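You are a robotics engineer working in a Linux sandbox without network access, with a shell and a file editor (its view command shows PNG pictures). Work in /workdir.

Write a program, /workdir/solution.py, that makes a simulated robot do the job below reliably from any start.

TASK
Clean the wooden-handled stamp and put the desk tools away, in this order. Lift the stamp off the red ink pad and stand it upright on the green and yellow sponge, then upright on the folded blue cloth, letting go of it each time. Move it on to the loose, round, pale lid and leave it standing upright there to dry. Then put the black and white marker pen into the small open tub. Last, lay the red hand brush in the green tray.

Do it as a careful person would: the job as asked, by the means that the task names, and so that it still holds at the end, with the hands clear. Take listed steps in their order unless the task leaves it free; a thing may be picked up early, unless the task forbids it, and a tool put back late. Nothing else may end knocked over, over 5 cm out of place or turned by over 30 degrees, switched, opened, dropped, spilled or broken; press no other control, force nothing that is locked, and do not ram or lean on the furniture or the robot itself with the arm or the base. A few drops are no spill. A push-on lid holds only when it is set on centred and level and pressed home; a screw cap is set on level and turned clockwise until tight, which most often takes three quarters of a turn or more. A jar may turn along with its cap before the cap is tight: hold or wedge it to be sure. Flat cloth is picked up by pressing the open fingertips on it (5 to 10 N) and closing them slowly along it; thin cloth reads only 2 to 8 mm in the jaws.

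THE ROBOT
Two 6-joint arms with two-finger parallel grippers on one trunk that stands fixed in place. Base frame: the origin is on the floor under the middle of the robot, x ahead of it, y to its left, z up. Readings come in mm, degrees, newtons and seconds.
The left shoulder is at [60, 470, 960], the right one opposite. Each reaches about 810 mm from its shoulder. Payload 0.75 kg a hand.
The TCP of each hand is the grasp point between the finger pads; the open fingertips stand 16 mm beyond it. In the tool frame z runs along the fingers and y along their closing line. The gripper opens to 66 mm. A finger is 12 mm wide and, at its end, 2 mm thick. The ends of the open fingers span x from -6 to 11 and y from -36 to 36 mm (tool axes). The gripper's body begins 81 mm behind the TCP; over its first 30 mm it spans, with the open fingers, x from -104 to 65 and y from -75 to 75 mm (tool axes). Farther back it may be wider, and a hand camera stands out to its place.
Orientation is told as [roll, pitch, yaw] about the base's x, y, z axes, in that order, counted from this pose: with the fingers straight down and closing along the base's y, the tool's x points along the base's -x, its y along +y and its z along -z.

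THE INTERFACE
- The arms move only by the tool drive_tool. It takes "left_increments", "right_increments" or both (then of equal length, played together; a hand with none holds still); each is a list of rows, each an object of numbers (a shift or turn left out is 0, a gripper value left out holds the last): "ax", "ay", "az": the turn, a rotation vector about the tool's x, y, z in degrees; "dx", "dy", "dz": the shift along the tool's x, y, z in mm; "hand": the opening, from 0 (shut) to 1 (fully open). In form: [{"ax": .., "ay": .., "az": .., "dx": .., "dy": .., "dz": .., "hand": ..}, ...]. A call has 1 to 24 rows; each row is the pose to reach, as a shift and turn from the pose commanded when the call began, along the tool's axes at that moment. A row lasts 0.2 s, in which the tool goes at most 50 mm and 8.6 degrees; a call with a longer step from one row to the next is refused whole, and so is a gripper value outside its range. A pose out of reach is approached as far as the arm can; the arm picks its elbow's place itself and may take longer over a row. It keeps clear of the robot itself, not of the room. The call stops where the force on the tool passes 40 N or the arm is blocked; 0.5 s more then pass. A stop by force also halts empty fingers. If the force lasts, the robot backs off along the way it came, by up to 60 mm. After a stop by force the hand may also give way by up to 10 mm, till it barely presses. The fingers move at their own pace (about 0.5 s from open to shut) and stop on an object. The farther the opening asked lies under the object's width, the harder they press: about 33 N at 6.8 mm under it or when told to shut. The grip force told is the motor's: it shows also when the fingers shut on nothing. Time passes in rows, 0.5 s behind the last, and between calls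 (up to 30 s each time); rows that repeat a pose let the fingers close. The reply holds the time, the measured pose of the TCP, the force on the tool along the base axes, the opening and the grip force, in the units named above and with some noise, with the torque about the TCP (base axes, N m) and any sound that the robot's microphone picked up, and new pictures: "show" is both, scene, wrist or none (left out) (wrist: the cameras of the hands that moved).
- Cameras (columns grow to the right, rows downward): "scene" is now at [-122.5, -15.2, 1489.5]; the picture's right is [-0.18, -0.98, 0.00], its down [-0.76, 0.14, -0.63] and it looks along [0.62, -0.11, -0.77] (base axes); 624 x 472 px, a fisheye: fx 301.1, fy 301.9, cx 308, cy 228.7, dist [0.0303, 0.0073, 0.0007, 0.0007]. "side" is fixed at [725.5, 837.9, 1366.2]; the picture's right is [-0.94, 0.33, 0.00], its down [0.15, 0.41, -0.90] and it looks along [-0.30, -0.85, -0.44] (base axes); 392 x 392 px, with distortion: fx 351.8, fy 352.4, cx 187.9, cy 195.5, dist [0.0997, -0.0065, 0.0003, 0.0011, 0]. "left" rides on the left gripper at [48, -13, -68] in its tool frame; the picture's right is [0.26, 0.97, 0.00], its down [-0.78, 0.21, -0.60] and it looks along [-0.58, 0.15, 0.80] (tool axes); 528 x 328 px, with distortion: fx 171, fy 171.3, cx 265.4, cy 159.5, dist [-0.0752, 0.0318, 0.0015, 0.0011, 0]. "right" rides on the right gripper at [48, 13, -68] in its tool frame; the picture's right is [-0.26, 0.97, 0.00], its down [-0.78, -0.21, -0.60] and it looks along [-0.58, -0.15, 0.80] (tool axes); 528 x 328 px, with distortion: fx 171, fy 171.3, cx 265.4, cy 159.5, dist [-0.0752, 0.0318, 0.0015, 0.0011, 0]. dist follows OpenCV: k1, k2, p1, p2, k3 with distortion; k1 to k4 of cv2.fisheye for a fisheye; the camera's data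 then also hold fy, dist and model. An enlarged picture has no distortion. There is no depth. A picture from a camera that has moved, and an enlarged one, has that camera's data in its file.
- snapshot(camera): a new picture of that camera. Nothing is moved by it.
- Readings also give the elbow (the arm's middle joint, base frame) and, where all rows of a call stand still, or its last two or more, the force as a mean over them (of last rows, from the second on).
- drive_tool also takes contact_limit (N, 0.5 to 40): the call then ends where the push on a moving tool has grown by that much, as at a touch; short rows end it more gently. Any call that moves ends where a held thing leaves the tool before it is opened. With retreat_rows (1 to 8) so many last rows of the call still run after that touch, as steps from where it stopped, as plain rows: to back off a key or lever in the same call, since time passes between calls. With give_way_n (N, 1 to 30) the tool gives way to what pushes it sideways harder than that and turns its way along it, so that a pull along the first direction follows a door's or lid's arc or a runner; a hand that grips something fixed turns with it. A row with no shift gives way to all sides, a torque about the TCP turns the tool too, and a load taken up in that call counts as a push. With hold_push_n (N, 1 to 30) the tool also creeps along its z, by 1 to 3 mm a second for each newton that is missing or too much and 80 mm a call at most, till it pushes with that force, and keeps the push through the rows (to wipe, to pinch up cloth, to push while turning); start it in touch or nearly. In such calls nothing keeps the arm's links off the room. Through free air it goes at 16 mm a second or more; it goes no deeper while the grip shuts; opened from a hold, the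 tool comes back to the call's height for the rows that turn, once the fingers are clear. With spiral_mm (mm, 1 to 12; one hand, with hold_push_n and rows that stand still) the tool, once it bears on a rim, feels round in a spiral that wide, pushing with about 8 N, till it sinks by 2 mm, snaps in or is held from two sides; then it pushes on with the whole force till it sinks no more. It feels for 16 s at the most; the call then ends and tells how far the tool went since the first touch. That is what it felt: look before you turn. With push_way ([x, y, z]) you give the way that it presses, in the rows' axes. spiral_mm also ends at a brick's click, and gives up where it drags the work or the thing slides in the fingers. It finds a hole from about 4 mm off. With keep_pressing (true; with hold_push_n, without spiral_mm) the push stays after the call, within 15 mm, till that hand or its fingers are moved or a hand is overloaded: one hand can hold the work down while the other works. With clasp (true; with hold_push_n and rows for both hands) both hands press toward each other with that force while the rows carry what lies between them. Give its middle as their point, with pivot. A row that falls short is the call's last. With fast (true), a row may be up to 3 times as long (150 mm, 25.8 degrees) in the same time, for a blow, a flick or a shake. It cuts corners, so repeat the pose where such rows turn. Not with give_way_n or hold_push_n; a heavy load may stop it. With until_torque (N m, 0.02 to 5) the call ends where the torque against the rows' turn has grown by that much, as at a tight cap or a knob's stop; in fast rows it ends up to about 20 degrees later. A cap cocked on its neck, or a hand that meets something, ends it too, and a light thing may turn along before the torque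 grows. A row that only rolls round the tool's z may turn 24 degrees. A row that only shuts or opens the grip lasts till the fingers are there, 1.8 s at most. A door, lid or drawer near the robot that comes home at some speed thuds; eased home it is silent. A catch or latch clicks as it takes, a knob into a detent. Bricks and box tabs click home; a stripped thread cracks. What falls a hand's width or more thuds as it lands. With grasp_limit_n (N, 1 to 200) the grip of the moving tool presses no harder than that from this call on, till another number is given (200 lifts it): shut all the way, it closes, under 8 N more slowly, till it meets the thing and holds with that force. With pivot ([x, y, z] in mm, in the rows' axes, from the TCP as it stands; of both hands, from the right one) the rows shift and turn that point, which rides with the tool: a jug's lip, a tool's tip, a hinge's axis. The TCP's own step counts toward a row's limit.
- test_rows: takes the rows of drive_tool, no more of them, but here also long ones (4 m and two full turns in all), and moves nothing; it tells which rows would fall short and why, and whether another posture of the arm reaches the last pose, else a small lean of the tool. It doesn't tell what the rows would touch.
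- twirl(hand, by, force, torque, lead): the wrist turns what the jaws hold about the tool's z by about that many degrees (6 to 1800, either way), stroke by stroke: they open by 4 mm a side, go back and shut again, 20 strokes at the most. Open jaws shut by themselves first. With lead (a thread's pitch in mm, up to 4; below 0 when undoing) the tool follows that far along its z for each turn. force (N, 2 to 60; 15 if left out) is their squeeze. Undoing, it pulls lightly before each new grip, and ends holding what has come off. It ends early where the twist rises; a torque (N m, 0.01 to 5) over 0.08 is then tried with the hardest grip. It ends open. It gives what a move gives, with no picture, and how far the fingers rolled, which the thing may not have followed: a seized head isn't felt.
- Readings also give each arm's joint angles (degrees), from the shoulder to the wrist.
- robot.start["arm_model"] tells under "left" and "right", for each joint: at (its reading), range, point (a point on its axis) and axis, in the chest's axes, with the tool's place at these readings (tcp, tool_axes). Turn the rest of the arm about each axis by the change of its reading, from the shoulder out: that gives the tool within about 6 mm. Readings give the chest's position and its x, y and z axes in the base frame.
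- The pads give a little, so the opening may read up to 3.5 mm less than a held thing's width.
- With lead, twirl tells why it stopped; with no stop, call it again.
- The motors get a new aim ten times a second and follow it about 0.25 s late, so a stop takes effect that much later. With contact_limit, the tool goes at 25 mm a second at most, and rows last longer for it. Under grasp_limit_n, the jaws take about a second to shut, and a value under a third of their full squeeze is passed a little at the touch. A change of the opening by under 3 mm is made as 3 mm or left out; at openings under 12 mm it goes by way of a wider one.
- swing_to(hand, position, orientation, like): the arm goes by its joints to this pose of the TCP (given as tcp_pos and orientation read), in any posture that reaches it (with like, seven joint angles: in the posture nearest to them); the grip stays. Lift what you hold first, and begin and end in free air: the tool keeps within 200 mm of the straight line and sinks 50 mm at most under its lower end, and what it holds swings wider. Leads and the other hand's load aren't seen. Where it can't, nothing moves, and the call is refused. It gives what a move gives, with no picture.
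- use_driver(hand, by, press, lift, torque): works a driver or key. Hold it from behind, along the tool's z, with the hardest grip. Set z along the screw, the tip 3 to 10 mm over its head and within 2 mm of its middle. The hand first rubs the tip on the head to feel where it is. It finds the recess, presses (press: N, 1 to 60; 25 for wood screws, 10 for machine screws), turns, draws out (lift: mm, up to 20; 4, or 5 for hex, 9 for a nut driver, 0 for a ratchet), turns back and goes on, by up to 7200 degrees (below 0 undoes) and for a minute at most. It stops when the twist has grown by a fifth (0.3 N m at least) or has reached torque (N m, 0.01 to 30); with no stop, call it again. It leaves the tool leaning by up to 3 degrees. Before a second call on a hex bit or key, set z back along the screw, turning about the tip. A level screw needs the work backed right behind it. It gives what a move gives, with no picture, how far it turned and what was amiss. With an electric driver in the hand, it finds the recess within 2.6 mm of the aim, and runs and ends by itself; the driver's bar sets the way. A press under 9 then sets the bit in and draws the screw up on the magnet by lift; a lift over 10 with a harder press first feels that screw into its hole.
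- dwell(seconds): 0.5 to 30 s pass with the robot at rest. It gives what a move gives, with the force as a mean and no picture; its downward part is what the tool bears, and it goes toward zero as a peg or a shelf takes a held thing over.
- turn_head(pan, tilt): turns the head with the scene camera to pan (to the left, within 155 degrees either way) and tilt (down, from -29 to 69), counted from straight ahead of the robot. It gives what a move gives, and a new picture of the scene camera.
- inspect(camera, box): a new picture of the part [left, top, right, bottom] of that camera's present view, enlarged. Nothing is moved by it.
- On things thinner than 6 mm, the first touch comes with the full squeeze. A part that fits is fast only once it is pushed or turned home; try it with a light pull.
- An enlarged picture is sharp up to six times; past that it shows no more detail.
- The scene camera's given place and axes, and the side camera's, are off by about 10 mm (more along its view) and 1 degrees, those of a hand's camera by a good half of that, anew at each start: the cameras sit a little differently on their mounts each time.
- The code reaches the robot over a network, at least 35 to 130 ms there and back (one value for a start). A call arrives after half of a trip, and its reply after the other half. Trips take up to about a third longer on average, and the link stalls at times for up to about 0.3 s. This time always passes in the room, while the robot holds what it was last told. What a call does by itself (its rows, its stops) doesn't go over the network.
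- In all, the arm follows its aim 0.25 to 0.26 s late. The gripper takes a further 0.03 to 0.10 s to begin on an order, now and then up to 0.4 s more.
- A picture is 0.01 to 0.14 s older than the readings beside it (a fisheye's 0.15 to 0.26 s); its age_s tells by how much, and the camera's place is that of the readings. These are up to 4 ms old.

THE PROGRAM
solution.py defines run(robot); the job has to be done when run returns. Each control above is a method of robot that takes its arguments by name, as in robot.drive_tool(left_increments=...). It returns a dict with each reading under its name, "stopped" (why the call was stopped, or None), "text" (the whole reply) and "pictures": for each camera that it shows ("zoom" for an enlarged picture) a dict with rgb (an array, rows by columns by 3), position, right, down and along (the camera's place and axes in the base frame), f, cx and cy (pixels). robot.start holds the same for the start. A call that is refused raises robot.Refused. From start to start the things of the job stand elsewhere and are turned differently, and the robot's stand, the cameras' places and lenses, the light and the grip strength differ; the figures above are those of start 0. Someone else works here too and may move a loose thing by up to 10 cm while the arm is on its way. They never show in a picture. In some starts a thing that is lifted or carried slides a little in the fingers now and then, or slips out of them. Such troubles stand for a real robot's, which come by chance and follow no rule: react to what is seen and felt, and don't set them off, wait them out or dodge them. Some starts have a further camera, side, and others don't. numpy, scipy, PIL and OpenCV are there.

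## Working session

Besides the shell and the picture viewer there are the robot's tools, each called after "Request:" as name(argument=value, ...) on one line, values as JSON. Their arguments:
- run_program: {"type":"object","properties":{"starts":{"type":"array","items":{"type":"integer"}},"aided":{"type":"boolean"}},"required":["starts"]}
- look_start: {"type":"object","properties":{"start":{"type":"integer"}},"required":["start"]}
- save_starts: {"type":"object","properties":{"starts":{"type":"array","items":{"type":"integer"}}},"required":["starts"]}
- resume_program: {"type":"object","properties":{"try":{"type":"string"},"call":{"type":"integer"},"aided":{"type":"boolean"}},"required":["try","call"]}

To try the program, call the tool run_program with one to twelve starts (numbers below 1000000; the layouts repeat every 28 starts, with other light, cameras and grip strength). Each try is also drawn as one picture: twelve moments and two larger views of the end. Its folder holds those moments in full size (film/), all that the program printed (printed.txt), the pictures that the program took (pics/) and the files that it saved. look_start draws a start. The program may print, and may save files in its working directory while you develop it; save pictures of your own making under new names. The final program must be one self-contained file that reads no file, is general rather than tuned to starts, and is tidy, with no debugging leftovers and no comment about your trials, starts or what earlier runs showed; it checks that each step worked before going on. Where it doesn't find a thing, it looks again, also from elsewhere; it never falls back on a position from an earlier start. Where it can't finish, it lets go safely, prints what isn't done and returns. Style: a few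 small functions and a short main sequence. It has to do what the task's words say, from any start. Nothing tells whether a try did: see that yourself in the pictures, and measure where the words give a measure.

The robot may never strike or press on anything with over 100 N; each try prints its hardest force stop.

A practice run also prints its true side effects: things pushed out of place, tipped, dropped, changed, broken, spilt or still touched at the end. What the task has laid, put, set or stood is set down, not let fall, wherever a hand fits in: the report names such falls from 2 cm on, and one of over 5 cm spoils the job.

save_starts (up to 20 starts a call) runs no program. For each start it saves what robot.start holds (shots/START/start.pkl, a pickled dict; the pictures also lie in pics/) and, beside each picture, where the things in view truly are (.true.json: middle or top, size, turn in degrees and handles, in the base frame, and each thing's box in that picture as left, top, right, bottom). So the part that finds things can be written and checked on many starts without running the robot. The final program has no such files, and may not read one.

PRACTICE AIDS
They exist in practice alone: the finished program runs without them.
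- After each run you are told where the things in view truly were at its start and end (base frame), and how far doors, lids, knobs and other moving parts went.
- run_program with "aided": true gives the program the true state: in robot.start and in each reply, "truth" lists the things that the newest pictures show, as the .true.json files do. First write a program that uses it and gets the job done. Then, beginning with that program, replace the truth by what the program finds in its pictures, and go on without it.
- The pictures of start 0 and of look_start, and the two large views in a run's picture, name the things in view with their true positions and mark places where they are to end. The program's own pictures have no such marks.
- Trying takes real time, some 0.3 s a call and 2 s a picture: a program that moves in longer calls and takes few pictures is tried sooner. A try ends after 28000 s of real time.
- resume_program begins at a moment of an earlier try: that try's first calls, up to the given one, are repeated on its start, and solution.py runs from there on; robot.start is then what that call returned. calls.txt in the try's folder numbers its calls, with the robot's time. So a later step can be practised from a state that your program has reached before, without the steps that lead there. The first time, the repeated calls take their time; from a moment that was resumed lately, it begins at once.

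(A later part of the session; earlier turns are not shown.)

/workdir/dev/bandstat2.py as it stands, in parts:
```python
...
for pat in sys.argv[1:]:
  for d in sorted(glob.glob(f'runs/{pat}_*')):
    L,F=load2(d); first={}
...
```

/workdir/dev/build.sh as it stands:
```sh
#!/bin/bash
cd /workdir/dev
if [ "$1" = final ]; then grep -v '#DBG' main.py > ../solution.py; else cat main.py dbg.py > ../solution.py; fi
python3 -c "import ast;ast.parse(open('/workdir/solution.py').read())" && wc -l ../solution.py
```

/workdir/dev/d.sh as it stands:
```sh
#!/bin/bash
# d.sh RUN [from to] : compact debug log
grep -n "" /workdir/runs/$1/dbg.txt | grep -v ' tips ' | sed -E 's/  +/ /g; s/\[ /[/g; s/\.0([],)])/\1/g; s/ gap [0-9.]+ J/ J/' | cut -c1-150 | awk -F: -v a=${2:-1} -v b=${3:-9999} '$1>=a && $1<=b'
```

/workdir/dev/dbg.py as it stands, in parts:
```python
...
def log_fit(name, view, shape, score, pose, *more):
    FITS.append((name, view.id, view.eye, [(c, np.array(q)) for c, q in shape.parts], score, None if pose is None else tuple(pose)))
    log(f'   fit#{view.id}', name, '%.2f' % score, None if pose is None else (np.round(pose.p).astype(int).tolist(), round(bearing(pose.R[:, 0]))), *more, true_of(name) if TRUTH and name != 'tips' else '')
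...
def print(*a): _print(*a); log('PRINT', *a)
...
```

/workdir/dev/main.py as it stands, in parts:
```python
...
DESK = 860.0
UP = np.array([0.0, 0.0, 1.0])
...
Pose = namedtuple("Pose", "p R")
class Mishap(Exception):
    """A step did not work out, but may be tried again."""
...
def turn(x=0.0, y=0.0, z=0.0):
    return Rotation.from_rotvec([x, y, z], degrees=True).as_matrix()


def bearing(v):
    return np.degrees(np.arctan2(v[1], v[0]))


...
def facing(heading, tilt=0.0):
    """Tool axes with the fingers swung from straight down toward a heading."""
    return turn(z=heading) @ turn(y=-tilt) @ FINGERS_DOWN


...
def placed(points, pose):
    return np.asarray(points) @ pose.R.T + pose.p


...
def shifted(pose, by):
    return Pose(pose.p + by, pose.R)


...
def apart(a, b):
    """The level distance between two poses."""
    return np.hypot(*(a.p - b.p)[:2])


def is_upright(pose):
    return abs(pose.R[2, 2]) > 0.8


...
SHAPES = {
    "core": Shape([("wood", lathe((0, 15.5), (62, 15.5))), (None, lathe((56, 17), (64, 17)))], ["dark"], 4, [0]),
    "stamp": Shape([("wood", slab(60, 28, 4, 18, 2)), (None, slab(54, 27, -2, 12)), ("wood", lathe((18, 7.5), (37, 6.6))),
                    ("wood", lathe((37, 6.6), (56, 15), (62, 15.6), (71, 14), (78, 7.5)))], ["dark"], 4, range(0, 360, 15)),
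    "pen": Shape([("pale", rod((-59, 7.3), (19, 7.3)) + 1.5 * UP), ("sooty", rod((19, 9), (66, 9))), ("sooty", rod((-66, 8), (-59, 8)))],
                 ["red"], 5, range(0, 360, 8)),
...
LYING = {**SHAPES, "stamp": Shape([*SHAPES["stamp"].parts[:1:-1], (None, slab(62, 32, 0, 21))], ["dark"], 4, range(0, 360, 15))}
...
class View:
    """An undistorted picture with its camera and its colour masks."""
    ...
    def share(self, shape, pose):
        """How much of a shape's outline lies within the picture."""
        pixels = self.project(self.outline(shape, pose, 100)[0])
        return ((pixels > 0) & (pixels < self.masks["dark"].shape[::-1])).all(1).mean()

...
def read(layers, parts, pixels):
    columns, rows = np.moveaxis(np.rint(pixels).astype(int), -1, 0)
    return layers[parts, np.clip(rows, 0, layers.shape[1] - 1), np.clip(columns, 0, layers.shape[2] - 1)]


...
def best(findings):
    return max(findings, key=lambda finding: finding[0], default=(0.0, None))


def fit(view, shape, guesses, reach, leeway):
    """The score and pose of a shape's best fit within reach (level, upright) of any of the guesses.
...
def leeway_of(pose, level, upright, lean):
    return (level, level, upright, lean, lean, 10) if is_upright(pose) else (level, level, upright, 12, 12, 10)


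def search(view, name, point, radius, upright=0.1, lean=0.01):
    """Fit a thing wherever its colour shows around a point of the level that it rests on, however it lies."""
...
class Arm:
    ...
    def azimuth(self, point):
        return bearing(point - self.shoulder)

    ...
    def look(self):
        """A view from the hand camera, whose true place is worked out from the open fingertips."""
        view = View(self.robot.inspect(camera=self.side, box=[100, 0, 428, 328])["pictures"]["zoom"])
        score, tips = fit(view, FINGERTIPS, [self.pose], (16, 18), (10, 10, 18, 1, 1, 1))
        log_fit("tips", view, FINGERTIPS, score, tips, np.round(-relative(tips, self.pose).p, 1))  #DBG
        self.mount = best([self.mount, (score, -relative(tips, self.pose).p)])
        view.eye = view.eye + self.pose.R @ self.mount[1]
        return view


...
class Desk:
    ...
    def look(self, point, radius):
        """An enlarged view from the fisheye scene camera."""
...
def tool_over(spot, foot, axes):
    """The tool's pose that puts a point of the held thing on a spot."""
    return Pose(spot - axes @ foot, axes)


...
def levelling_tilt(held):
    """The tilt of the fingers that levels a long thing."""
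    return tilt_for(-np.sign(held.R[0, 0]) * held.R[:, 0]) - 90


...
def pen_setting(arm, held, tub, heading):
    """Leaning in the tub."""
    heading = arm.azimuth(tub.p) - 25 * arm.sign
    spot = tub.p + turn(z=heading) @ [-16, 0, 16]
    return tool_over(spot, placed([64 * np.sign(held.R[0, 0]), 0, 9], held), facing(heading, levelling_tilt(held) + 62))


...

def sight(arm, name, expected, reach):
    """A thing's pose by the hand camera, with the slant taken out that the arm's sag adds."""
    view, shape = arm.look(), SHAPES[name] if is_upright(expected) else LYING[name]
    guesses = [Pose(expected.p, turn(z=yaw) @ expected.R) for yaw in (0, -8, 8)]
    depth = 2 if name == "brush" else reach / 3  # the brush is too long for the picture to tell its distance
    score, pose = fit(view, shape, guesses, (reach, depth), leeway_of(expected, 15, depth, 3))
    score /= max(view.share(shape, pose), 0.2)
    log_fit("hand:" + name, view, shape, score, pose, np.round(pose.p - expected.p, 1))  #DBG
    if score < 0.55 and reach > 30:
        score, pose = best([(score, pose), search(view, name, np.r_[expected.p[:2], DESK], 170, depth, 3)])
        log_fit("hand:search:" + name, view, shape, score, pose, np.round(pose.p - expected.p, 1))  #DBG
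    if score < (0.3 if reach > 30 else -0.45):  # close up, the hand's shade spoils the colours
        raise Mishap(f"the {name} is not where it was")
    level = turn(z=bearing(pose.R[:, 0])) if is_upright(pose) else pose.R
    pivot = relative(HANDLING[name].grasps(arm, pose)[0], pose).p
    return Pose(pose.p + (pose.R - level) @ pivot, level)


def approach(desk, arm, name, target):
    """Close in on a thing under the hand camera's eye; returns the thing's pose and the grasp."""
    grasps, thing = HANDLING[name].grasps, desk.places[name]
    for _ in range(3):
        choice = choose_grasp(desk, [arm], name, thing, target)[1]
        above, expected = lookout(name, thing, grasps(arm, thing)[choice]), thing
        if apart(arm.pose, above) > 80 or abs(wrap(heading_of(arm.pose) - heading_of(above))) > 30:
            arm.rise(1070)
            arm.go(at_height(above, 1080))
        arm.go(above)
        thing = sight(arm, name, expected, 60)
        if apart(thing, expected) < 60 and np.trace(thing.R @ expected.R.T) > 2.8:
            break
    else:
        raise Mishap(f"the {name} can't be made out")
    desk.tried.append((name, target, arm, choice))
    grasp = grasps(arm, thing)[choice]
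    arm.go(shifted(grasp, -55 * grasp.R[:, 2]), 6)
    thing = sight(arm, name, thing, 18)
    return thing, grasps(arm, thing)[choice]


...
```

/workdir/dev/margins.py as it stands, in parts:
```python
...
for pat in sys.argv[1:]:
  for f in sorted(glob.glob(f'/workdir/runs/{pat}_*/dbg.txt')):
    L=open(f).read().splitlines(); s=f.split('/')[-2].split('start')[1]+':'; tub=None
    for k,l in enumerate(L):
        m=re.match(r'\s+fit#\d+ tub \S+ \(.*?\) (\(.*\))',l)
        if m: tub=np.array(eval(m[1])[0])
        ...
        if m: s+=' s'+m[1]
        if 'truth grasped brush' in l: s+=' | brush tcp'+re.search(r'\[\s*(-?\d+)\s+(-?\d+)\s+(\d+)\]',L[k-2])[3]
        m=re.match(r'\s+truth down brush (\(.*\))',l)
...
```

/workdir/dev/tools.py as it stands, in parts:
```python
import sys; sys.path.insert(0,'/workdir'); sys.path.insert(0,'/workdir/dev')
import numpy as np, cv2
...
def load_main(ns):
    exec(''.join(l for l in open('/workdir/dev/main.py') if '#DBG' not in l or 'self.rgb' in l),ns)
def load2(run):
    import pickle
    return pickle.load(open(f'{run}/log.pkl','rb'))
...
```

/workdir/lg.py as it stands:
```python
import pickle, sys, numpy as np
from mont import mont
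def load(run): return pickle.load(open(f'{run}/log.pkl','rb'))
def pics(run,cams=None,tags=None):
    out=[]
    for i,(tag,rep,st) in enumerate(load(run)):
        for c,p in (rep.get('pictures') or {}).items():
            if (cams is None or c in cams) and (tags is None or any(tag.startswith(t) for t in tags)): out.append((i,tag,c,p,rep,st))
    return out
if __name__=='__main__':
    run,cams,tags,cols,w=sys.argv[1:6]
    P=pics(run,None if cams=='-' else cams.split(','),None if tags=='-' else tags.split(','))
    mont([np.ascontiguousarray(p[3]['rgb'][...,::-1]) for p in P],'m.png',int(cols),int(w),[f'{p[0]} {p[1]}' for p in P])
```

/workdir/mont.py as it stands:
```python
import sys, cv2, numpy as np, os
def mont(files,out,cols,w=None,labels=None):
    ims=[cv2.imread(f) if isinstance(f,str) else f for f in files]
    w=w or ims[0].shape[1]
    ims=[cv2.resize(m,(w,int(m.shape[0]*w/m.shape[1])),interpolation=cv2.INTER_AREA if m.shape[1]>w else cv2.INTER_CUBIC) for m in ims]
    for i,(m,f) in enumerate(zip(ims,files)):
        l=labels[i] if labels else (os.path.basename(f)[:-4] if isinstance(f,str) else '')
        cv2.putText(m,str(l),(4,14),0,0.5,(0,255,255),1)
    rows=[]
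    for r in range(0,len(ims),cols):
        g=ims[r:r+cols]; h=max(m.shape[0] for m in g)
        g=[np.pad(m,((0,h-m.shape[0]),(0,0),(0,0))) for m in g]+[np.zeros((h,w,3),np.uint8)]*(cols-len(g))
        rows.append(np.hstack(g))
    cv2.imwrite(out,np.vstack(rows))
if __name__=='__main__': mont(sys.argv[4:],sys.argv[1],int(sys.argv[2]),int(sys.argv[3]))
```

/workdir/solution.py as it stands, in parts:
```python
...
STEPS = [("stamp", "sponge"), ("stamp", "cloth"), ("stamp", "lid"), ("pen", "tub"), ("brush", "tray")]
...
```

```bash
cd /workdir && dev/d.sh 035_start201 | sed -n '/== pen/,/== brush/p' | cut -c1-150
```

```text
168:== pen tub right
169: m#110 park<transfer l t=135 [304 540 1152] e [-2.3 3.5 -8. ] [-3 0 0] F [1 -1 -8] J [-18 -17 90 3 108 -3]
170: options [(65, 'r', 0), (60, 'r', 1)]
171: m#112 go<approach r t=143 [323 -320 1076] e [1.9 0.7 -4.1] [-2 1 -1] F [1 0 7] J [30 -10 98 -1 93 -55]
172: m#113 go<approach r t=144 [320 -320 1004] e [-0.9 0.3 -0.9] [0 0 0] F [3 2 6] J [30 -10 112 0 78 -57]
174: fit#114 hand:pen 0.86 ([326, -294, 849], 88) [2.2 -18.7 -11. ] ([330, -291, 869], 85, 0)
175: m#115 go<approach r t=146 [328 -251 920] e [1. 0.6 0.2] [0 0 0] F [-2 -3 3] J [39 4 113 0 63 -49]
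177: fit#116 hand:pen -0.12 ([318, -267, 855], 88) [-7.8 27.2 5.9] ([320, -228, 869], 86, 0)
178: grip 38 gap 38.1
179: m#118 go<pick r t=149 [318 -228 904] e [-1.4 -3.4 -2.5] [0 1 0] F [-8 -11 0] J [43 7 112 0 61 -45]
180: m#119 go<pick r t=150 [318 -224 904] e [-0.9 -0.2 -2.2] [0 0 0] F [-7 -8 -1] J [44 7 112 0 61 -44]
181: m#120 pick<transfer r t=153 [322 -220 888] e [0. 0. 0.] [0 0 0] F [1 2 5] J [44 9 113 0 57 -44]
182: m#121 pick<transfer r t=156 [322 -220 877] e [0. 0. 0.] [0 0 0] F [0 0 5] J [44 10 114 0 55 -44]
183: m#122 pick<transfer r t=159 [322 -220 877] e [0. 0. 0.] [0 0 0] F [1 0 9] J [44 10 114 0 55 -44]
184: m#123 pick<transfer r t=160 [322 -220 877] e [-0.2 -0.1 -3. ] [0 0 0] F [0 0 1] J [44 10 114 0 55 -44]
185: grip 0 gap 15.5
186: truth grasped pen ([322, -207, 869], 86, 1)
187: m#125 rise<pick r t=163 [322 -220 1012] e [0.4 0.2 -13.4] [-1 1 0] F [0 0 -8] J [44 2 97 0 82 -44]
188: truth lifted pen ([321, -207, 1004], 86, 2)
189: m#126 rise<line_up r t=164 [322 -222 1099] e [0. -1.5 3. ] [0 0 0] F [-4 -2 -9] J [44 1 81 0 98 -44]
190: m#127 go<line_up r t=168 [409 -139 1110] e [-5.3 -0.3 14.2] [1 -1 1] F [2 0 6] J [31 -5 108 63 37 -76]
191: m#128 go<line_up r t=169 [414 -137 1078] e [-0.2 1.1 2.1] [0 0 0] F [1 0 7] J [31 -2 110 67 35 -82]
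192: fit#129 tub 0.92 ([407, -173, 860], 7) ([416, -190, 894], -47, 0)
193: fit#129 held:pen 0.89 ([435, -112, 1060], 53) [19.6 40.1 30.3] [-1. 7. -4.] ([421, -131, 1085], 63, 61)
194: reconciled [43.2 36.3 12.1]
195: m#130 go<line_up r t=170 [382 -177 1071] e [4.4 2.5 -10. ] [-1 1 0] F [12 8 1] J [27 -11 122 77 37 -92]
196: m#131 go<line_up r t=172 [377 -181 1060] e [-1.1 -0.9 -0.3] [0 0 0] F [13 8 0] J [26 -11 126 82 37 -99]
197: fit#132 tub 0.89 ([407, -173, 860], 6) ([416, -190, 894], -47, 0)
198: fit#132 held:pen 0.83 ([405, -160, 1034], 50) [-16.2 -3. 7.9] [0. 0. -1.] ([384, -176, 1066], 62, 64)
199: reconciled [-5.6 -5.7 -1.2]
200: m#133 rise<line_up r t=173 [376 -183 1076] e [-1.1 -2.2 -5.4] [0 1 0] F [0 2 -9] J [26 -13 124 76 38 -92]
201: m#134 go<line_up r t=174 [381 -177 1092] e [-3.4 -2.8 10.5] [1 -1 0] F [-10 -7 -3] J [27 -13 122 77 37 -93]
202: m#135 go<line_up r t=175 [387 -172 1068] e [3.1 2.1 6. ] [0 0 0] F [2 -1 6] J [27 -9 123 82 37 -99]
203: m#136 go<line_up r t=176 [385 -175 1059] e [1.1 -0.7 -2.8] [0 0 0] F [4 1 3] J [27 -9 124 82 36 -99]
204: fit#137 tub 0.88 ([407, -173, 860], 7) ([416, -190, 894], -47, 0)
205: fit#137 held:pen 0.86 ([411, -153, 1036], 52) [-13.9 4.1 12.3] [-0. -1. -0.] ([392, -170, 1064], 61, 64)
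206: reconciled [0.4 0.6 0.1]
207: truth hover pen ([392, -170, 1064], 61, 64)
208: m#138 go<put r t=179 [384 -174 992] e [0.2 0.7 3.3] [0 0 0] F [1 0 5] J [27 -2 131 103 36 -124]
209: m#139 go<put r t=181 [381 -173 967] e [-2.5 1.8 -0.1] [0 0 1] F [1 2 6] J [27 2 133 109 39 -133]
210: truth down pen ([388, -165, 967], 62, 42)
211: dz -0.1
212: fit#140 tub -0.06 ([432, -210, 860], 0) ([417, -200, 906], -47, 31)
213: grip 47.5 gap 47.7
214: m#142 let_go<put r t=184 [364 -220 1014] e [1.9 0.1 -9. ] [-1 1 0] F [12 6 -3] J [20 -11 135 89 42 -113]
215: grip 66 gap 65.5
216: m#144 rise<let_go r t=186 [361 -222 1066] e [-2.5 -1.5 -3.7] [0 1 0] F [1 1 -10] J [19 -17 129 76 44 -95]
217: truth left pen ([374, -168, 868], 38, 54)
218: truth left tub ([462, -198, 894], -53, 0)
219: m#146 park<park_arms r t=194 [16 -722 1150] e [-0.2 -0.5 -10. ] [2 -2 1] F [3 9 -11] J [-101 -16 90 2 108 -2]
220: fit#147 tub 0.92 ([453, -180, 860], -6) ([462, -198, 894], -53, 0)
221: pen in tub 0.00
222: fit#149 tub 0.93 ([453, -180, 860], 7) ([462, -198, 894], -53, 0)
223: fit#150 pen 0.85 ([361, -151, 864], 41) ([374, -168, 868], 38, 54)
224: options [(525, 'l', 0), (494, 'l', 1), (97, 'r', 0), (50, 'r', 1)]
225:== pen tub right
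226: options [(97, 'r', 0), (50, 'r', 1)]
227: m#152 go<approach r t=203 [332 -187 1071] e [5.3 -6.4 -9.4] [-1 1 -1] F [-8 -9 -5] J [46 8 78 0 96 6]
228: m#153 go<approach r t=205 [328 -179 1010] e [1.5 2.3 1.8] [0 0 0] F [3 3 6] J [47 8 90 0 82 7]
230: fit#154 hand:pen 0.84 ([378, -173, 848], 41) [17. -21.2 -15.6] ([374, -168, 868], 38, 54)
231: m#155 go<approach r t=207 [406 -147 917] e [-4.1 -2.8 -2.1] [0 0 0] F [-13 -10 -2] J [43 26 80 0 74 2]
233: fit#156 hand:pen 0.97 ([382, -171, 853], 41) [4.5 1.9 4.7] ([374, -168, 868], 38, 54)
234: grip 38 gap 37.7
235: m#158 go<pick r t=209 [414 -143 906] e [-1.3 -0.4 -0.4] [0 0 0] F [-14 -11 -1] J [43 28 79 0 72 2]
236: m#159 pick<transfer r t=212 [418 -140 877] e [0. 0. 0.] [0 0 0] F [5 5 13] J [43 31 81 0 68 1]
237: m#160 pick<transfer r t=215 [418 -140 877] e [0. 0. 0.] [0 0 0] F [2 3 8] J [43 31 81 0 68 1]
238: m#161 pick<transfer r t=216 [418 -140 877] e [-0.1 0. -3. ] [0 0 0] F [-1 0 3] J [43 31 81 0 68 1]
239: grip 0 gap 17.0
240: truth grasped pen ([374, -170, 868], 37, 56)
241: m#163 rise<pick r t=219 [417 -142 1004] e [0.3 -0.1 -20.5] [-2 2 0] F [-1 -2 -8] J [42 28 62 0 93 1]
242: m#164 rise<pick r t=220 [412 -147 1024] e [0.3 0.1 -1.3] [0 0 0] F [0 -1 -9] J [42 26 60 0 96 1]
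243: truth lifted pen ([367, -176, 1018], 38, 56)
244: m#165 rise<line_up r t=222 [383 -173 1099] e [-1.2 -0.4 3.7] [0 0 0] F [2 -1 -9] J [42 19 57 0 106 1]
245: m#166 go<line_up r t=225 [490 -174 1106] e [-0.7 0.1 10.3] [1 -1 0] F [13 6 4] J [23 2 100 62 36 -74]
246: m#167 go<line_up r t=226 [488 -176 1089] e [-3.2 -1.8 13. ] [1 -1 0] F [2 1 6] J [23 2 103 67 34 -81]
247: m#168 go<line_up r t=227 [491 -175 1072] e [-0.1 -1. -3.1] [0 0 0] F [-8 -2 0] J [23 4 103 66 34 -80]
248: fit#169 tub 0.90 ([459, -184, 860], -6) ([468, -202, 894], -55, 0)
249: fit#169 held:pen 0.49 ([483, -173, 1009], 47) [19.6 -10.8 -15.6] [1. 5. -2.] ([479, -194, 1024], 50, 76)
250: reconciled [-0.5 -5.8 0.3]
251: m#170 rise<line_up r t=229 [492 -175 1082] e [1.3 0.3 -13.8] [-1 1 0] F [-5 -2 -6] J [23 4 101 61 36 -73]
252: m#171 go<line_up r t=230 [500 -176 1096] e [-1.3 1.3 0.8] [0 0 0] F [-5 -1 -5] J [22 4 100 65 35 -77]
253: m#172 go<line_up r t=231 [502 -177 1093] e [-0.1 0.2 17.4] [1 -2 0] F [1 1 6] J [22 4 102 70 34 -84]
254: m#173 go<line_up r t=232 [502 -177 1075] e [0.6 -0.2 -0.1] [0 0 0] F [1 1 6] J [22 5 103 71 33 -84]
255: fit#174 tub 0.90 ([458, -184, 860], 7) ([468, -202, 894], -55, 0)
256: fit#174 held:pen 0.47 ([480, -169, 1023], 54) [3.9 -0.8 -3.4] [1. -4. 3.] ([491, -195, 1026], 49, 77)
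257: reconciled [-0.4 0.2 -0.1]
258: truth hover pen ([491, -195, 1026], 49, 77)
259: m#175 go<put r t=234 [501 -175 1001] e [1.7 -2. -1.3] [0 0 0] F [3 0 5] J [23 11 109 84 30 -101]
260: m#176 go<put r t=236 [500 -172 980] e [0.9 0.1 -0.5] [0 0 0] F [4 0 6] J [23 13 110 91 30 -109]
261: truth down pen ([487, -194, 929], 50, 75)
262: dz -0.5
263: fit#177 tub 0.65 ([458, -184, 860], 6) ([468, -202, 894], -55, 0)
264: grip 48.6 gap 48.8
265: m#179 let_go<put r t=239 [475 -211 1026] e [2. 2.9 -13.1] [-1 1 0] F [14 7 -3] J [19 2 114 75 34 -93]
266: grip 66 gap 65.9
267: m#181 rise<let_go r t=242 [472 -213 1064] e [-2.7 -1.7 -5.7] [0 1 0] F [1 2 -10] J [19 -1 110 65 37 -80]
268: truth left pen ([479, -186, 918], 55, 48)
269: truth left tub ([470, -201, 894], -54, 0)
270: m#183 park<park_arms r t=249 [11 -721 1154] e [-5.1 0.1 -6. ] [2 -2 0] F [3 8 -10] J [-103 -16 88 2 109 -2]
271: fit#184 tub 0.85 ([460, -183, 860], 6) ([470, -201, 894], -54, 0)
272: pen in tub 0.75
273:PRINT The pen is in the tub.
274: fit#186 tray 0.96 ([479, -541, 860], 114) ([478, -564, 880], 113, 0)
275: fit#187 brush 0.80 ([263, -373, 860], 94) ([269, -384, 899], -87, 0)
276: options [(1841, 'l', 0), (1539, 'l', 1), (1973, 'l', 2), (2260, 'l', 3), (10, 'r', 0), (13, 'r', 1), (11, 'r', 2), (13, 'r', 3)]
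277:== brush tray right
```

```bash
cd /workdir && cat > dev/closestat.py <<'E'
import sys,glob,re,os; sys.path.insert(0,'/workdir/dev'); os.chdir('/workdir')
from tools import *
load_main(globals()); np.set_printoptions(suppress=True,precision=0,linewidth=200)
n=0
for pat in sys.argv[1:]:
  for d in sorted(glob.glob(f'runs/{pat}_*')):
    lines=open(d+'/dbg.txt').read().splitlines(); L=None; prev=None
    for k,l in enumerate(lines):
        if l.startswith('=='): prev=None
        m=re.match(r'\s+fit#(\d+) hand:(search:)?(\w+) (\S+) \(.*?\) \[(.*?)\] (\(.*\))',l)
        if not m or m[2]: continue
        i=int(m[1]); name=m[3]; t=np.array(eval(m[6])[0])
        z=[int(re.search(r'\[\s*(-?\d+)\s+(-?\d+)\s+(\d+)\]',x)[3]) for x in lines[max(k-3,0):k] if ' m#' in x][-1]
        nxt=[x for x in lines[k+1:k+25] if 'hand:' in x and 'search' not in x or 'truth grasped' in x or x.startswith('==')]
        close=prev is not None and (not nxt or 'hand:' not in nxt[0])
        if close:
            n+=1; moved=np.hypot(*(t-prev)[:2]); after=np.hypot(*(np.array(eval(re.search(r'(\(.*\))',nxt[0])[1])[0])-t)[:2]) if nxt and 'grasped' in nxt[0] else -1
            if float(m[4])<0.55 or moved>8 or after>12:
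                if L is None: L,F=load2(d)
                f=[x for x in F if x[1]==i and x[0]=='hand:'+name][0]; v=View(L[i][1]['pictures']['zoom']); v.eye=f[2]
                e=Pose(*f[5]); ep=e.p-np.array(m[5].split(),float)
                s,p=search(v,name,np.r_[ep[:2],DESK],170,2 if name=='brush' else 6,3)
                print(d[5:].replace('_start',':'),i,name,m[4],'moved %d after %d'%(moved,after),'search %.2f'%s,'' if p is None else 'at %d share %.1f'%(np.hypot(*(p.p-ep)[:2]),v.share(SHAPES[name],p)))
        prev=t
print(n)
E
python3 dev/closestat.py 018 019 020 021 022 033 034 035 | sort -k3,3 -k4,4n
```

```text
383
033:204 144 brush 0.25 moved 0 after 3 search 0.40 at 71 share 0.8
018:6 143 brush 0.40 moved 0 after 2 search 0.47 at 132 share 1.0
018:2 161 brush 0.45 moved 0 after 1 search 0.31 at 65 share 0.6
022:44 138 brush 0.46 moved 0 after 2 search 0.37 at 89 share 0.9
018:5 145 brush 0.47 moved 0 after 0 search 0.21 at 76 share 0.7
034:59 122 pen -1.00 moved 91 after -1 search 0.24 at 94 share 0.7
035:217 113 pen -0.97 moved 85 after -1 search 0.08 at 176 share 0.3
020:56 137 pen -0.96 moved 70 after -1 search 0.25 at 72 share 0.3
021:49 107 pen -0.95 moved 64 after -1 search 0.23 at 112 share 1.0
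022:45 120 pen -0.92 moved 70 after -1 search 0.86 at 74 share 1.0
034:212 113 pen -0.83 moved 83 after -1 search 0.00 at 135 share 0.0
035:201 116 pen -0.12 moved 63 after 21 search 0.87 at 61 share 1.0
019:49 177 pen -0.04 moved 0 after -1 search 0.25 at 109 share 1.0
019:49 116 pen -0.03 moved 0 after -1 search 0.25 at 114 share 1.0
019:49 162 pen -0.01 moved 0 after -1 search 0.22 at 107 share 1.0
019:49 192 pen 0.00 moved 0 after -1 search 0.23 at 112 share 1.0
019:49 131 pen 0.01 moved 0 after -1 search 0.22 at 103 share 1.0
020:49 108 pen 0.04 moved 0 after 7 search 0.25 at 108 share 1.0
033:199 171 pen 0.05 moved 0 after 2 search 0.05 at 40 share 0.9
019:49 147 pen 0.06 moved 0 after -1 search 0.23 at 108 share 1.0
034:49 108 pen 0.06 moved 0 after 6 search 0.25 at 109 share 1.0
020:51 128 pen 0.11 moved 0 after 0 search 0.12 at 130 share 0.6
034:211 114 pen 0.20 moved 0 after 1 search 0.16 at 29 share 0.8
019:51 115 pen 0.23 moved 0 after 7 search 0.13 at 150 share 0.5
021:35 125 pen 0.24 moved 0 after 7 search 0.17 at 46 share 1.0
034:35 117 pen 0.25 moved 0 after 6 search 0.13 at 47 share 1.0
035:203 124 pen 0.27 moved 0 after 2 search 0.15 at 21 share 0.4
035:219 120 pen 0.36 moved 0 after 3 search 0.18 at 43 share 0.9
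019:54 109 pen 0.41 moved 0 after 1 search 0.20 at 10 share 0.5
022:46 126 pen 0.47 moved 0 after 2 search 0.08 at 11 share 0.5
035:222 104 pen 0.47 moved 0 after 2 search 0.26 at 5 share 0.5
018:15 118 pen 0.53 moved 0 after 2 search 0.33 at 3 share 0.5
034:204 47 stamp 0.15 moved 0 after 2 search 0.43 at 178 share 1.0
019:55 50 stamp 0.17 moved 0 after 1 search 0.53 at 75 share 1.0
020:64 44 stamp 0.21 moved 0 after 3 search 0.45 at 196 share 1.0
020:80 44 stamp 0.22 moved 0 after 1 search 0.49 at 228 share 1.0
033:204 44 stamp 0.24 moved 0 after 1 search 0.38 at 218 share 1.0
018:9 47 stamp 0.26 moved 0 after 2 search 0.33 at 63 share 1.0
021:33 87 stamp 0.27 moved 0 after 1 search 0.36 at 46 share 1.0
019:50 47 stamp 0.31 moved 0 after 1 search 0.50 at 147 share 1.0
020:55 49 stamp 0.31 moved 0 after 0 search 0.43 at 95 share 1.0
019:52 43 stamp 0.34 moved 0 after 1 search 0.42 at 211 share 1.0
021:37 48 stamp 0.34 moved 0 after 0 search 0.38 at 93 share 1.0
022:37 51 stamp 0.34 moved 0 after 0 search 0.36 at 91 share 1.0
033:208 44 stamp 0.36 moved 0 after 1 search 0.38 at 65 share 1.0
035:223 43 stamp 0.38 moved 0 after 0 search 0.47 at 212 share 1.0
035:205 45 stamp 0.40 moved 0 after 1 search 0.34 at 249 share 1.0
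018:5 44 stamp 0.41 moved 0 after 5 search 0.79 at 187 share 1.0
019:49 45 stamp 0.42 moved 0 after 1 search 0.32 at 77 share 1.0
035:203 44 stamp 0.42 moved 0 after 1 search 0.37 at 218 share 1.0
021:33 50 stamp 0.44 moved 0 after 0 search 0.47 at 99 share 1.0
018:5 74 stamp 0.45 moved 0 after 1 search 0.45 at 11 share 1.0
035:201 48 stamp 0.45 moved 0 after 0 search 0.40 at 36 share 1.0
033:196 118 stamp 0.46 moved 0 after 0 search 0.29 at 46 share 1.0
020:56 52 stamp 0.47 moved 0 after 2 search 0.42 at 46 share 0.8
020:61 78 stamp 0.47 moved 0 after 1 search 0.49 at 83 share 1.0
034:35 44 stamp 0.47 moved 0 after 1 search 0.34 at 219 share 1.0
034:59 46 stamp 0.47 moved 0 after 2 search 0.45 at 15 share 1.0
018:20 49 stamp 0.48 moved 0 after 1 search 0.77 at 142 share 1.0
033:196 74 stamp 0.48 moved 0 after 1 search 0.38 at 92 share 1.0
035:218 45 stamp 0.48 moved 0 after 2 search 0.41 at 121 share 1.0
020:59 46 stamp 0.49 moved 0 after 1 search 0.47 at 12 share 1.0
033:196 50 stamp 0.49 moved 0 after 0 search 0.52 at 93 share 1.0
020:56 100 stamp 0.51 moved 0 after 1 search 0.33 at 44 share 0.9
019:53 44 stamp 0.52 moved 0 after 2 search 0.55 at 59 share 1.0
033:197 47 stamp 0.52 moved 0 after 1 search 0.50 at 55 share 1.0
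033:199 48 stamp 0.52 moved 0 after 2 search 0.41 at 203 share 1.0
034:199 51 stamp 0.53 moved 0 after 3 search 0.48 at 12 share 1.0
020:59 94 stamp 0.54 moved 0 after 2 search 0.54 at 14 share 1.0
034:59 87 stamp 0.54 moved 0 after 2 search 0.54 at 11 share 1.0
035:201 85 stamp 0.54 moved 0 after 1 search 0.38 at 55 share 1.0
```

```bash
cd /workdir/dev && cat > penstat6.py <<'E'
from penstat2 import *
R=pickle.load(open('dev/pen3.pkl','rb')); A=[]
for r in R:
    seen=Pose(*r['res']['free'][1]); e=shifted(Pose(*r['exp']),4*UP); ray=seen.p-r['eye']; W=ray*[1,1,4]; q=shifted(seen,ray*(W@(e.p-seen.p))/(W@ray))
    ax=e.R[:,0]*np.sign(e.R[2,0]); A.append(((q.p-e.p)@ax,(seen.p-e.p)@ax))
A=np.array(A); print(np.sort(A[:,0])); print(np.sort(A[:,1]))
E
python3 penstat6.py; cd ..; python3 - <<'E'
import glob,re,numpy as np,collections
S=collections.defaultdict(list)
for f in sorted(glob.glob('/workdir/runs/0[123]*/dbg.txt')):
    if int(f.split('/')[-2][:3])<18: continue
    L=[l for l in open(f).read().splitlines() if 'hand:' in l or ' grip ' in l]
    for l,n in zip(L,L[1:]):
        m=re.match(r'\s+fit#(\d+) hand:(\w+) (\S+) \(.*?\) \[(.*?)\]',l)
        if m and ' grip ' in n and float(m[3])>-0.45: S[m[2]].append(round(float(np.hypot(*np.array(m[4].split(),float)[:2]))))
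for k,v in S.items(): print(k,len(v),sorted(v)[-12:])
E
```

```text
[-12.  -9.  -8.  -7.  -7.  -6.  -6.  -6.  -6.  -6.  -5.  -5.  -5.  -5.  -5.  -4.  -4.  -3.  -3.  -3.  -3.  -2.  -2.  -1.  -1.  -1.  -1.  -1.  -1.  -1.  -1.  -0.  -0.   0.   0.   0.   0.   1.   1.
   1.   1.   1.   2.   2.   2.   3.   3.   3.   4.   4.   4.   4.   7.   8.   8.   8.  10.  11.  11.  12.  14.  19.]
[-21. -20. -19. -16. -16. -16. -15. -12. -11. -10. -10.  -9.  -8.  -8.  -8.  -8.  -7.  -6.  -5.  -5.  -5.  -5.  -5.  -5.  -5.  -4.  -4.  -3.  -3.  -3.  -3.  -3.  -2.  -2.  -1.  -1.  -1.  -0.  -0.
   1.   1.   1.   2.   3.   3.   4.   4.   5.   5.   7.   8.   8.   9.  11.  12.  12.  12.  12.  13.  13.  13.  22.]
stamp 225 [16, 16, 17, 17, 17, 18, 19, 19, 20, 24, 25, 25]
brush 75 [13, 13, 14, 14, 15, 15, 15, 17, 18, 18, 20, 24]
pen 76 [10, 10, 11, 11, 11, 15, 15, 16, 17, 17, 18, 28]
```

```bash
cd /workdir && cp dev/main.py dev/main_v8.py && python3 - <<'E'
p='dev/main.py'; s=open(p).read()
def rep(a,b):
    global s
    assert s.count(a)==1,a
    s=s.replace(a,b)
a=s.index('def sight('); b=s.index('    level = turn(z=bearing(pose.R[:, 0]))')
s=s[:a]+'''def sight(arm, name, expected, close):
    """A thing's pose by the hand camera, with the slant taken out that the arm's sag adds."""
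    view, shape = arm.look(), SHAPES[name] if is_upright(expected) else LYING[name]
    guesses, reach = [Pose(expected.p, turn(z=yaw) @ expected.R) for yaw in (0, -8, 8)], 18 if close else 60
    depth = 2 if name == "brush" else reach / 3  # the brush is too long for the picture to tell its distance
    score, pose = fit(view, shape, guesses, (reach, depth), leeway_of(expected, 15, depth, 3))
    score /= max(view.share(shape, pose), 0.2)
    log_fit("hand:" + name, view, shape, score, pose, np.round(pose.p - expected.p, 1))  #DBG
    allowance = 0.6 * close  # close up, the hand's shade spoils the colours
    if score < 0.55:
        score, pose = best([(score + allowance, pose), search(view, name, np.r_[expected.p[:2], DESK], 170, depth, 3)])
        log_fit("hand:search:" + name, view, shape, score, pose, pose and np.round(pose.p - expected.p, 1))  #DBG
    if score < 0.3 or close and apart(pose, expected) > 35:
        raise Mishap(f"the {name} is not where it was")
'''+s[b:]
rep("sight(arm, name, expected, 60)","sight(arm, name, expected, close=False)")
rep("sight(arm, name, thing, 18)","sight(arm, name, thing, close=True)")
rep('''    heading = arm.azimuth(tub.p) - 25 * arm.sign
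    spot = tub.p + turn(z=heading) @ [-16, 0, 16]
    return tool_over(spot, placed([64 * np.sign(held.R[0, 0]), 0, 9], held), facing(heading, levelling_tilt(held) + 62))
''','''    heading, tip = arm.azimuth(tub.p) - 25 * arm.sign, placed([64 * np.sign(held.R[0, 0]), 0, 9], held)
    if np.linalg.norm(tip) < 84:
        raise Mishap("the pen is held too short for the hand to clear the tub")
    return tool_over(tub.p + turn(z=heading) @ [-16, 0, 16], tip, facing(heading, levelling_tilt(held) + 62))
''')
open(p,'w').write(s)
E
dev/build.sh; grep -n "" runs/035_start201/calls.txt | sed -n '124,132p'
```

```text
873 ../solution.py
124:124 161.2 s drive_tool
125:125 163.0 s drive_tool
126:126 164.4 s drive_tool
127:127 167.6 s drive_tool
128:128 168.9 s drive_tool
129:129 169.0 s inspect
130:130 170.4 s drive_tool
131:131 171.5 s drive_tool
132:132 171.6 s inspect
```

```bash
cd /workdir && grep -H 'fit#[0-9]* hand:\(pen\|stamp\|brush\) ' runs/*/dbg.txt | awk '$4<0.1{split($1,a,"/"); print $4,$3,a[2]}' | sed 's/_start/:/; s/hand://' | sort -n | tr '\n' ';'
```

```text
-1.00 pen 014:0;-1.00 pen 034:59;-0.97 pen 013:8;-0.97 pen 035:217;-0.96 pen 020:56;-0.95 pen 021:49;-0.92 pen 022:45;-0.83 pen 034:212;-0.15 stamp 015:26;-0.12 pen 035:201;-0.11 stamp 015:26;-0.11 stamp 015:26;-0.04 pen 019:49;-0.03 pen 019:49;-0.01 pen 019:49;0.00 pen 019:49;0.01 pen 019:49;0.04 pen 020:49;0.05 pen 033:199;0.06 pen 019:49;0.06 pen 034:49;0.08 pen 009:5;0.08 stamp 015:26;0.09 stamp 015:26;
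```

Request:
run_program(starts=[201,45,217], aided=true)

```text
start 201: the program ran to its end; ended at 262 s after 200 calls; force stops 0; side effects: none; picture: runs/036_start201/film.png
truly, at the start (base frame, mm): rubber stamp middle [324.0, 124.0, 913.0], turned -90.0 degrees; sponge middle [514.0, 187.0, 876.0]; folded cleaning cloth middle [612.0, -5.0, 870.0], turned -142.0 degrees; lid middle [340.0, -36.0, 865.0], turned -90.0 degrees; marker pen middle [330.0, -291.0, 869.0], turned 85.0 degrees; tub top [416.0, -190.0, 864.0], turned -47.0 degrees; hand brush middle [271.0, -384.0, 899.0], turned -93.0 degrees; display tray top [478.0, -564.0, 864.0], turned 113.0 degrees; small bowl cover tub middle [416.0, -190.0, 894.0], turned -47.0 degrees; delivery note middle [470.0, 324.0, 860.0], turned -90.0 degrees; kitchen scale middle [605.0, 499.0, 869.0], turned 0.0 degrees; empty label core middle [580.0, 304.0, 891.0], turned -90.0 degrees; kitchen scale tare button middle [660.0, 413.0, 879.0], slid to -0.0 (shut 0.0, open 2.0); display tray middle [478.0, -564.0, 880.0], turned 113.0 degrees; print key middle [743.0, 362.0, 901.0], slid to -0.0 (shut 0.0, open 4.0); top bench drawer middle [481.0, 302.0, 728.0], slid to 0.0 (shut 0.0, open 400.0)
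truly, at the end (base frame, mm): rubber stamp middle [347.0, -37.0, 908.0], turned -98.0 degrees; sponge middle [514.0, 186.0, 876.0]; folded cleaning cloth middle [610.0, -5.0, 870.0], turned -142.0 degrees; lid middle [340.0, -38.0, 865.0], turned -90.0 degrees; marker pen middle [431.0, -179.0, 918.0], turned 56.0 degrees; tub top [417.0, -189.0, 864.0], turned -48.0 degrees; hand brush middle [488.0, -559.0, 903.0], turned -68.0 degrees; display tray top [478.0, -564.0, 864.0], turned 113.0 degrees; delivery note middle [470.0, 324.0, 860.0], turned -90.0 degrees; kitchen scale middle [605.0, 499.0, 869.0], turned 0.0 degrees
truly, parts that move: kitchen scale tare button slides from 0 (shut) to 2 (open) mm: -0 at the start, -0 to -0 on the way, -0 at the end; print key slides from 0 (shut) to 4 (open) mm: -0 at the start, -0 to -0 on the way, -0 at the end; top bench drawer slides from 0 (shut) to 400 (open) mm: 0 at the start, 0 to 0 on the way, 0 at the end; front carton flap turns from 0 (shut) to 150 (open) degrees: 128 at the start, 128 to 128 on the way, 128 at the end; clear key slides from 0 (shut) to 4 (open) mm: -0 at the start, -0 to -0 on the way, -0 at the end; station power switch turns from -12 (shut) to 12 (open) degrees: 12 at the start, 12 to 12 on the way, 12 at the end; right carton flap turns from 0 (shut) to 150 (open) degrees: 112 at the start, 112 to 112 on the way, 112 at the end; left carton flap turns from 0 (shut) to 150 (open) degrees: 108 at the start, 108 to 108 on the way, 108 at the end
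The stamp is on the sponge.
The stamp is on the cloth.
The stamp is on the lid.
pen to tub: the pen is not where it was
The pen is in the tub.
The brush is in the tray.
Done.

start 45: the program ran to its end; ended at 243 s after 200 calls; force stops 0; side effects: none; picture: runs/036_start45/film.png
truly, at the start (base frame, mm): rubber stamp middle [274.0, 85.0, 913.0], turned -90.0 degrees; sponge middle [522.0, 183.0, 876.0]; folded cleaning cloth middle [545.0, -59.0, 870.0], turned -50.0 degrees; lid middle [290.0, -75.0, 865.0], turned -90.0 degrees; marker pen middle [291.0, -246.0, 869.0], turned 50.0 degrees; tub top [452.0, -239.0, 864.0], turned -9.0 degrees; hand brush middle [264.0, -472.0, 899.0], turned -116.0 degrees; display tray top [450.0, -475.0, 864.0], turned -90.0 degrees; small bowl cover tub middle [452.0, -239.0, 894.0], turned -9.0 degrees; delivery note middle [420.0, 285.0, 860.0], turned -90.0 degrees; kitchen scale middle [555.0, 460.0, 869.0], turned 0.0 degrees; display tray middle [450.0, -475.0, 880.0], turned -90.0 degrees; empty label core middle [530.0, 265.0, 891.0], turned -90.0 degrees; kitchen scale tare button middle [610.0, 374.0, 879.0], slid to -0.0 (shut 0.0, open 2.0)
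truly, at the end (base frame, mm): rubber stamp middle [291.0, -75.0, 908.0], turned -63.0 degrees; sponge middle [521.0, 184.0, 876.0]; folded cleaning cloth middle [545.0, -61.0, 870.0], turned -50.0 degrees; lid middle [290.0, -75.0, 865.0], turned -90.0 degrees; marker pen middle [464.0, -224.0, 918.0], turned 58.0 degrees; tub top [453.0, -237.0, 864.0], turned -9.0 degrees; hand brush middle [461.0, -468.0, 903.0], turned -87.0 degrees; display tray top [450.0, -475.0, 864.0], turned -90.0 degrees; kitchen scale middle [555.0, 460.0, 869.0], turned 0.0 degrees; delivery note middle [420.0, 285.0, 860.0], turned -90.0 degrees; empty label core middle [530.0, 265.0, 891.0], turned -90.0 degrees; kitchen scale tare button middle [610.0, 374.0, 879.0], slid to -0.0 (shut 0.0, open 2.0)
truly, parts that move: kitchen scale tare button slides from 0 (shut) to 2 (open) mm: -0 at the start, -0 to -0 on the way, -0 at the end; top bench drawer slides from 0 (shut) to 400 (open) mm: 0 at the start, 0 to 0 on the way, 0 at the end; front carton flap turns from 0 (shut) to 150 (open) degrees: 128 at the start, 128 to 128 on the way, 128 at the end; clear key slides from 0 (shut) to 4 (open) mm: -0 at the start, -0 to -0 on the way, -0 at the end; left carton flap turns from 0 (shut) to 150 (open) degrees: 108 at the start, 108 to 108 on the way, 108 at the end; print key slides from 0 (shut) to 4 (open) mm: -0 at the start, -0 to -0 on the way, -0 at the end; station power switch turns from -12 (shut) to 12 (open) degrees: 12 at the start, 12 to 12 on the way, 12 at the end; right carton flap turns from 0 (shut) to 150 (open) degrees: 112 at the start, 112 to 112 on the way, 112 at the end
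The stamp is on the sponge.
The stamp is on the cloth.
The stamp is on the lid.
The pen is in the tub.
The brush is in the tray.
Done.

start 217: the program ran to its end; ended at 235 s after 184 calls; force stops 0; side effects: none; picture: runs/036_start217/film.png
truly, at the start (base frame, mm): rubber stamp middle [274.0, 67.0, 913.0], turned -90.0 degrees; sponge middle [528.0, 109.0, 876.0]; folded cleaning cloth middle [547.0, -76.0, 870.0], turned -86.0 degrees; lid middle [290.0, -93.0, 865.0], turned -90.0 degrees; marker pen middle [291.0, -234.0, 869.0], turned -18.0 degrees; tub top [417.0, -237.0, 864.0], turned -98.0 degrees; hand brush middle [244.0, -495.0, 899.0], turned -93.0 degrees; display tray top [445.0, -587.0, 864.0], turned -106.0 degrees; small bowl cover tub middle [417.0, -237.0, 894.0], turned -98.0 degrees; kitchen scale middle [555.0, 442.0, 869.0], turned 0.0 degrees; delivery note middle [420.0, 267.0, 860.0], turned -90.0 degrees; empty label core middle [530.0, 247.0, 891.0], turned -90.0 degrees; display tray middle [445.0, -587.0, 880.0], turned -106.0 degrees; print key middle [693.0, 312.0, 901.0], slid to -0.0 (shut 0.0, open 4.0); clear key middle [693.0, 254.0, 901.0], slid to -0.0 (shut 0.0, open 4.0); label printer lid middle [804.0, 414.0, 974.0], turned to -0.0 degrees (shut 0.0, open 95.0)
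truly, at the end (base frame, mm): rubber stamp middle [295.0, -93.0, 908.0], turned -58.0 degrees; sponge middle [528.0, 109.0, 876.0]; folded cleaning cloth middle [548.0, -77.0, 870.0], turned -85.0 degrees; lid middle [291.0, -92.0, 865.0], turned -90.0 degrees; marker pen middle [425.0, -222.0, 917.0], turned -120.0 degrees; tub top [418.0, -237.0, 864.0], turned -99.0 degrees; hand brush middle [457.0, -583.0, 903.0], turned -108.0 degrees; display tray top [445.0, -587.0, 864.0], turned -106.0 degrees; kitchen scale middle [555.0, 442.0, 869.0], turned 0.0 degrees; delivery note middle [420.0, 267.0, 860.0], turned -90.0 degrees
truly, parts that move: print key slides from 0 (shut) to 4 (open) mm: -0 at the start, -0 to -0 on the way, -0 at the end; clear key slides from 0 (shut) to 4 (open) mm: -0 at the start, -0 to -0 on the way, -0 at the end; label printer lid turns from 0 (shut) to 95 (open) degrees: -0 at the start, -0 to -0 on the way, -0 at the end; kitchen scale tare button slides from 0 (shut) to 2 (open) mm: -0 at the start, -0 to -0 on the way, -0 at the end; top bench drawer slides from 0 (shut) to 400 (open) mm: 0 at the start, 0 to 0 on the way, 0 at the end; front carton flap turns from 0 (shut) to 150 (open) degrees: 128 at the start, 128 to 128 on the way, 128 at the end; left carton flap turns from 0 (shut) to 150 (open) degrees: 108 at the start, 108 to 108 on the way, 108 at the end; station power switch turns from -12 (shut) to 12 (open) degrees: 12 at the start, 12 to 12 on the way, 12 at the end
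The stamp is on the sponge.
The stamp is on the cloth.
The stamp is on the lid.
The pen is in the tub.
The brush is in the tray.
Done.
```

```bash
cd /workdir && dev/build.sh && cat >> solution.py <<'E'
STEPS[:] = [("pen", "tub")]
_approach = approach; _n = []
def approach(desk, arm, name, target):
    thing, grasp = _approach(desk, arm, name, target)
    if not _n:
        _n.append(1); by = 50 * grasp.R[:, 0]
        return shifted(thing, by), shifted(grasp, by)
    return thing, grasp
E
```

```text
873 ../solution.py
```

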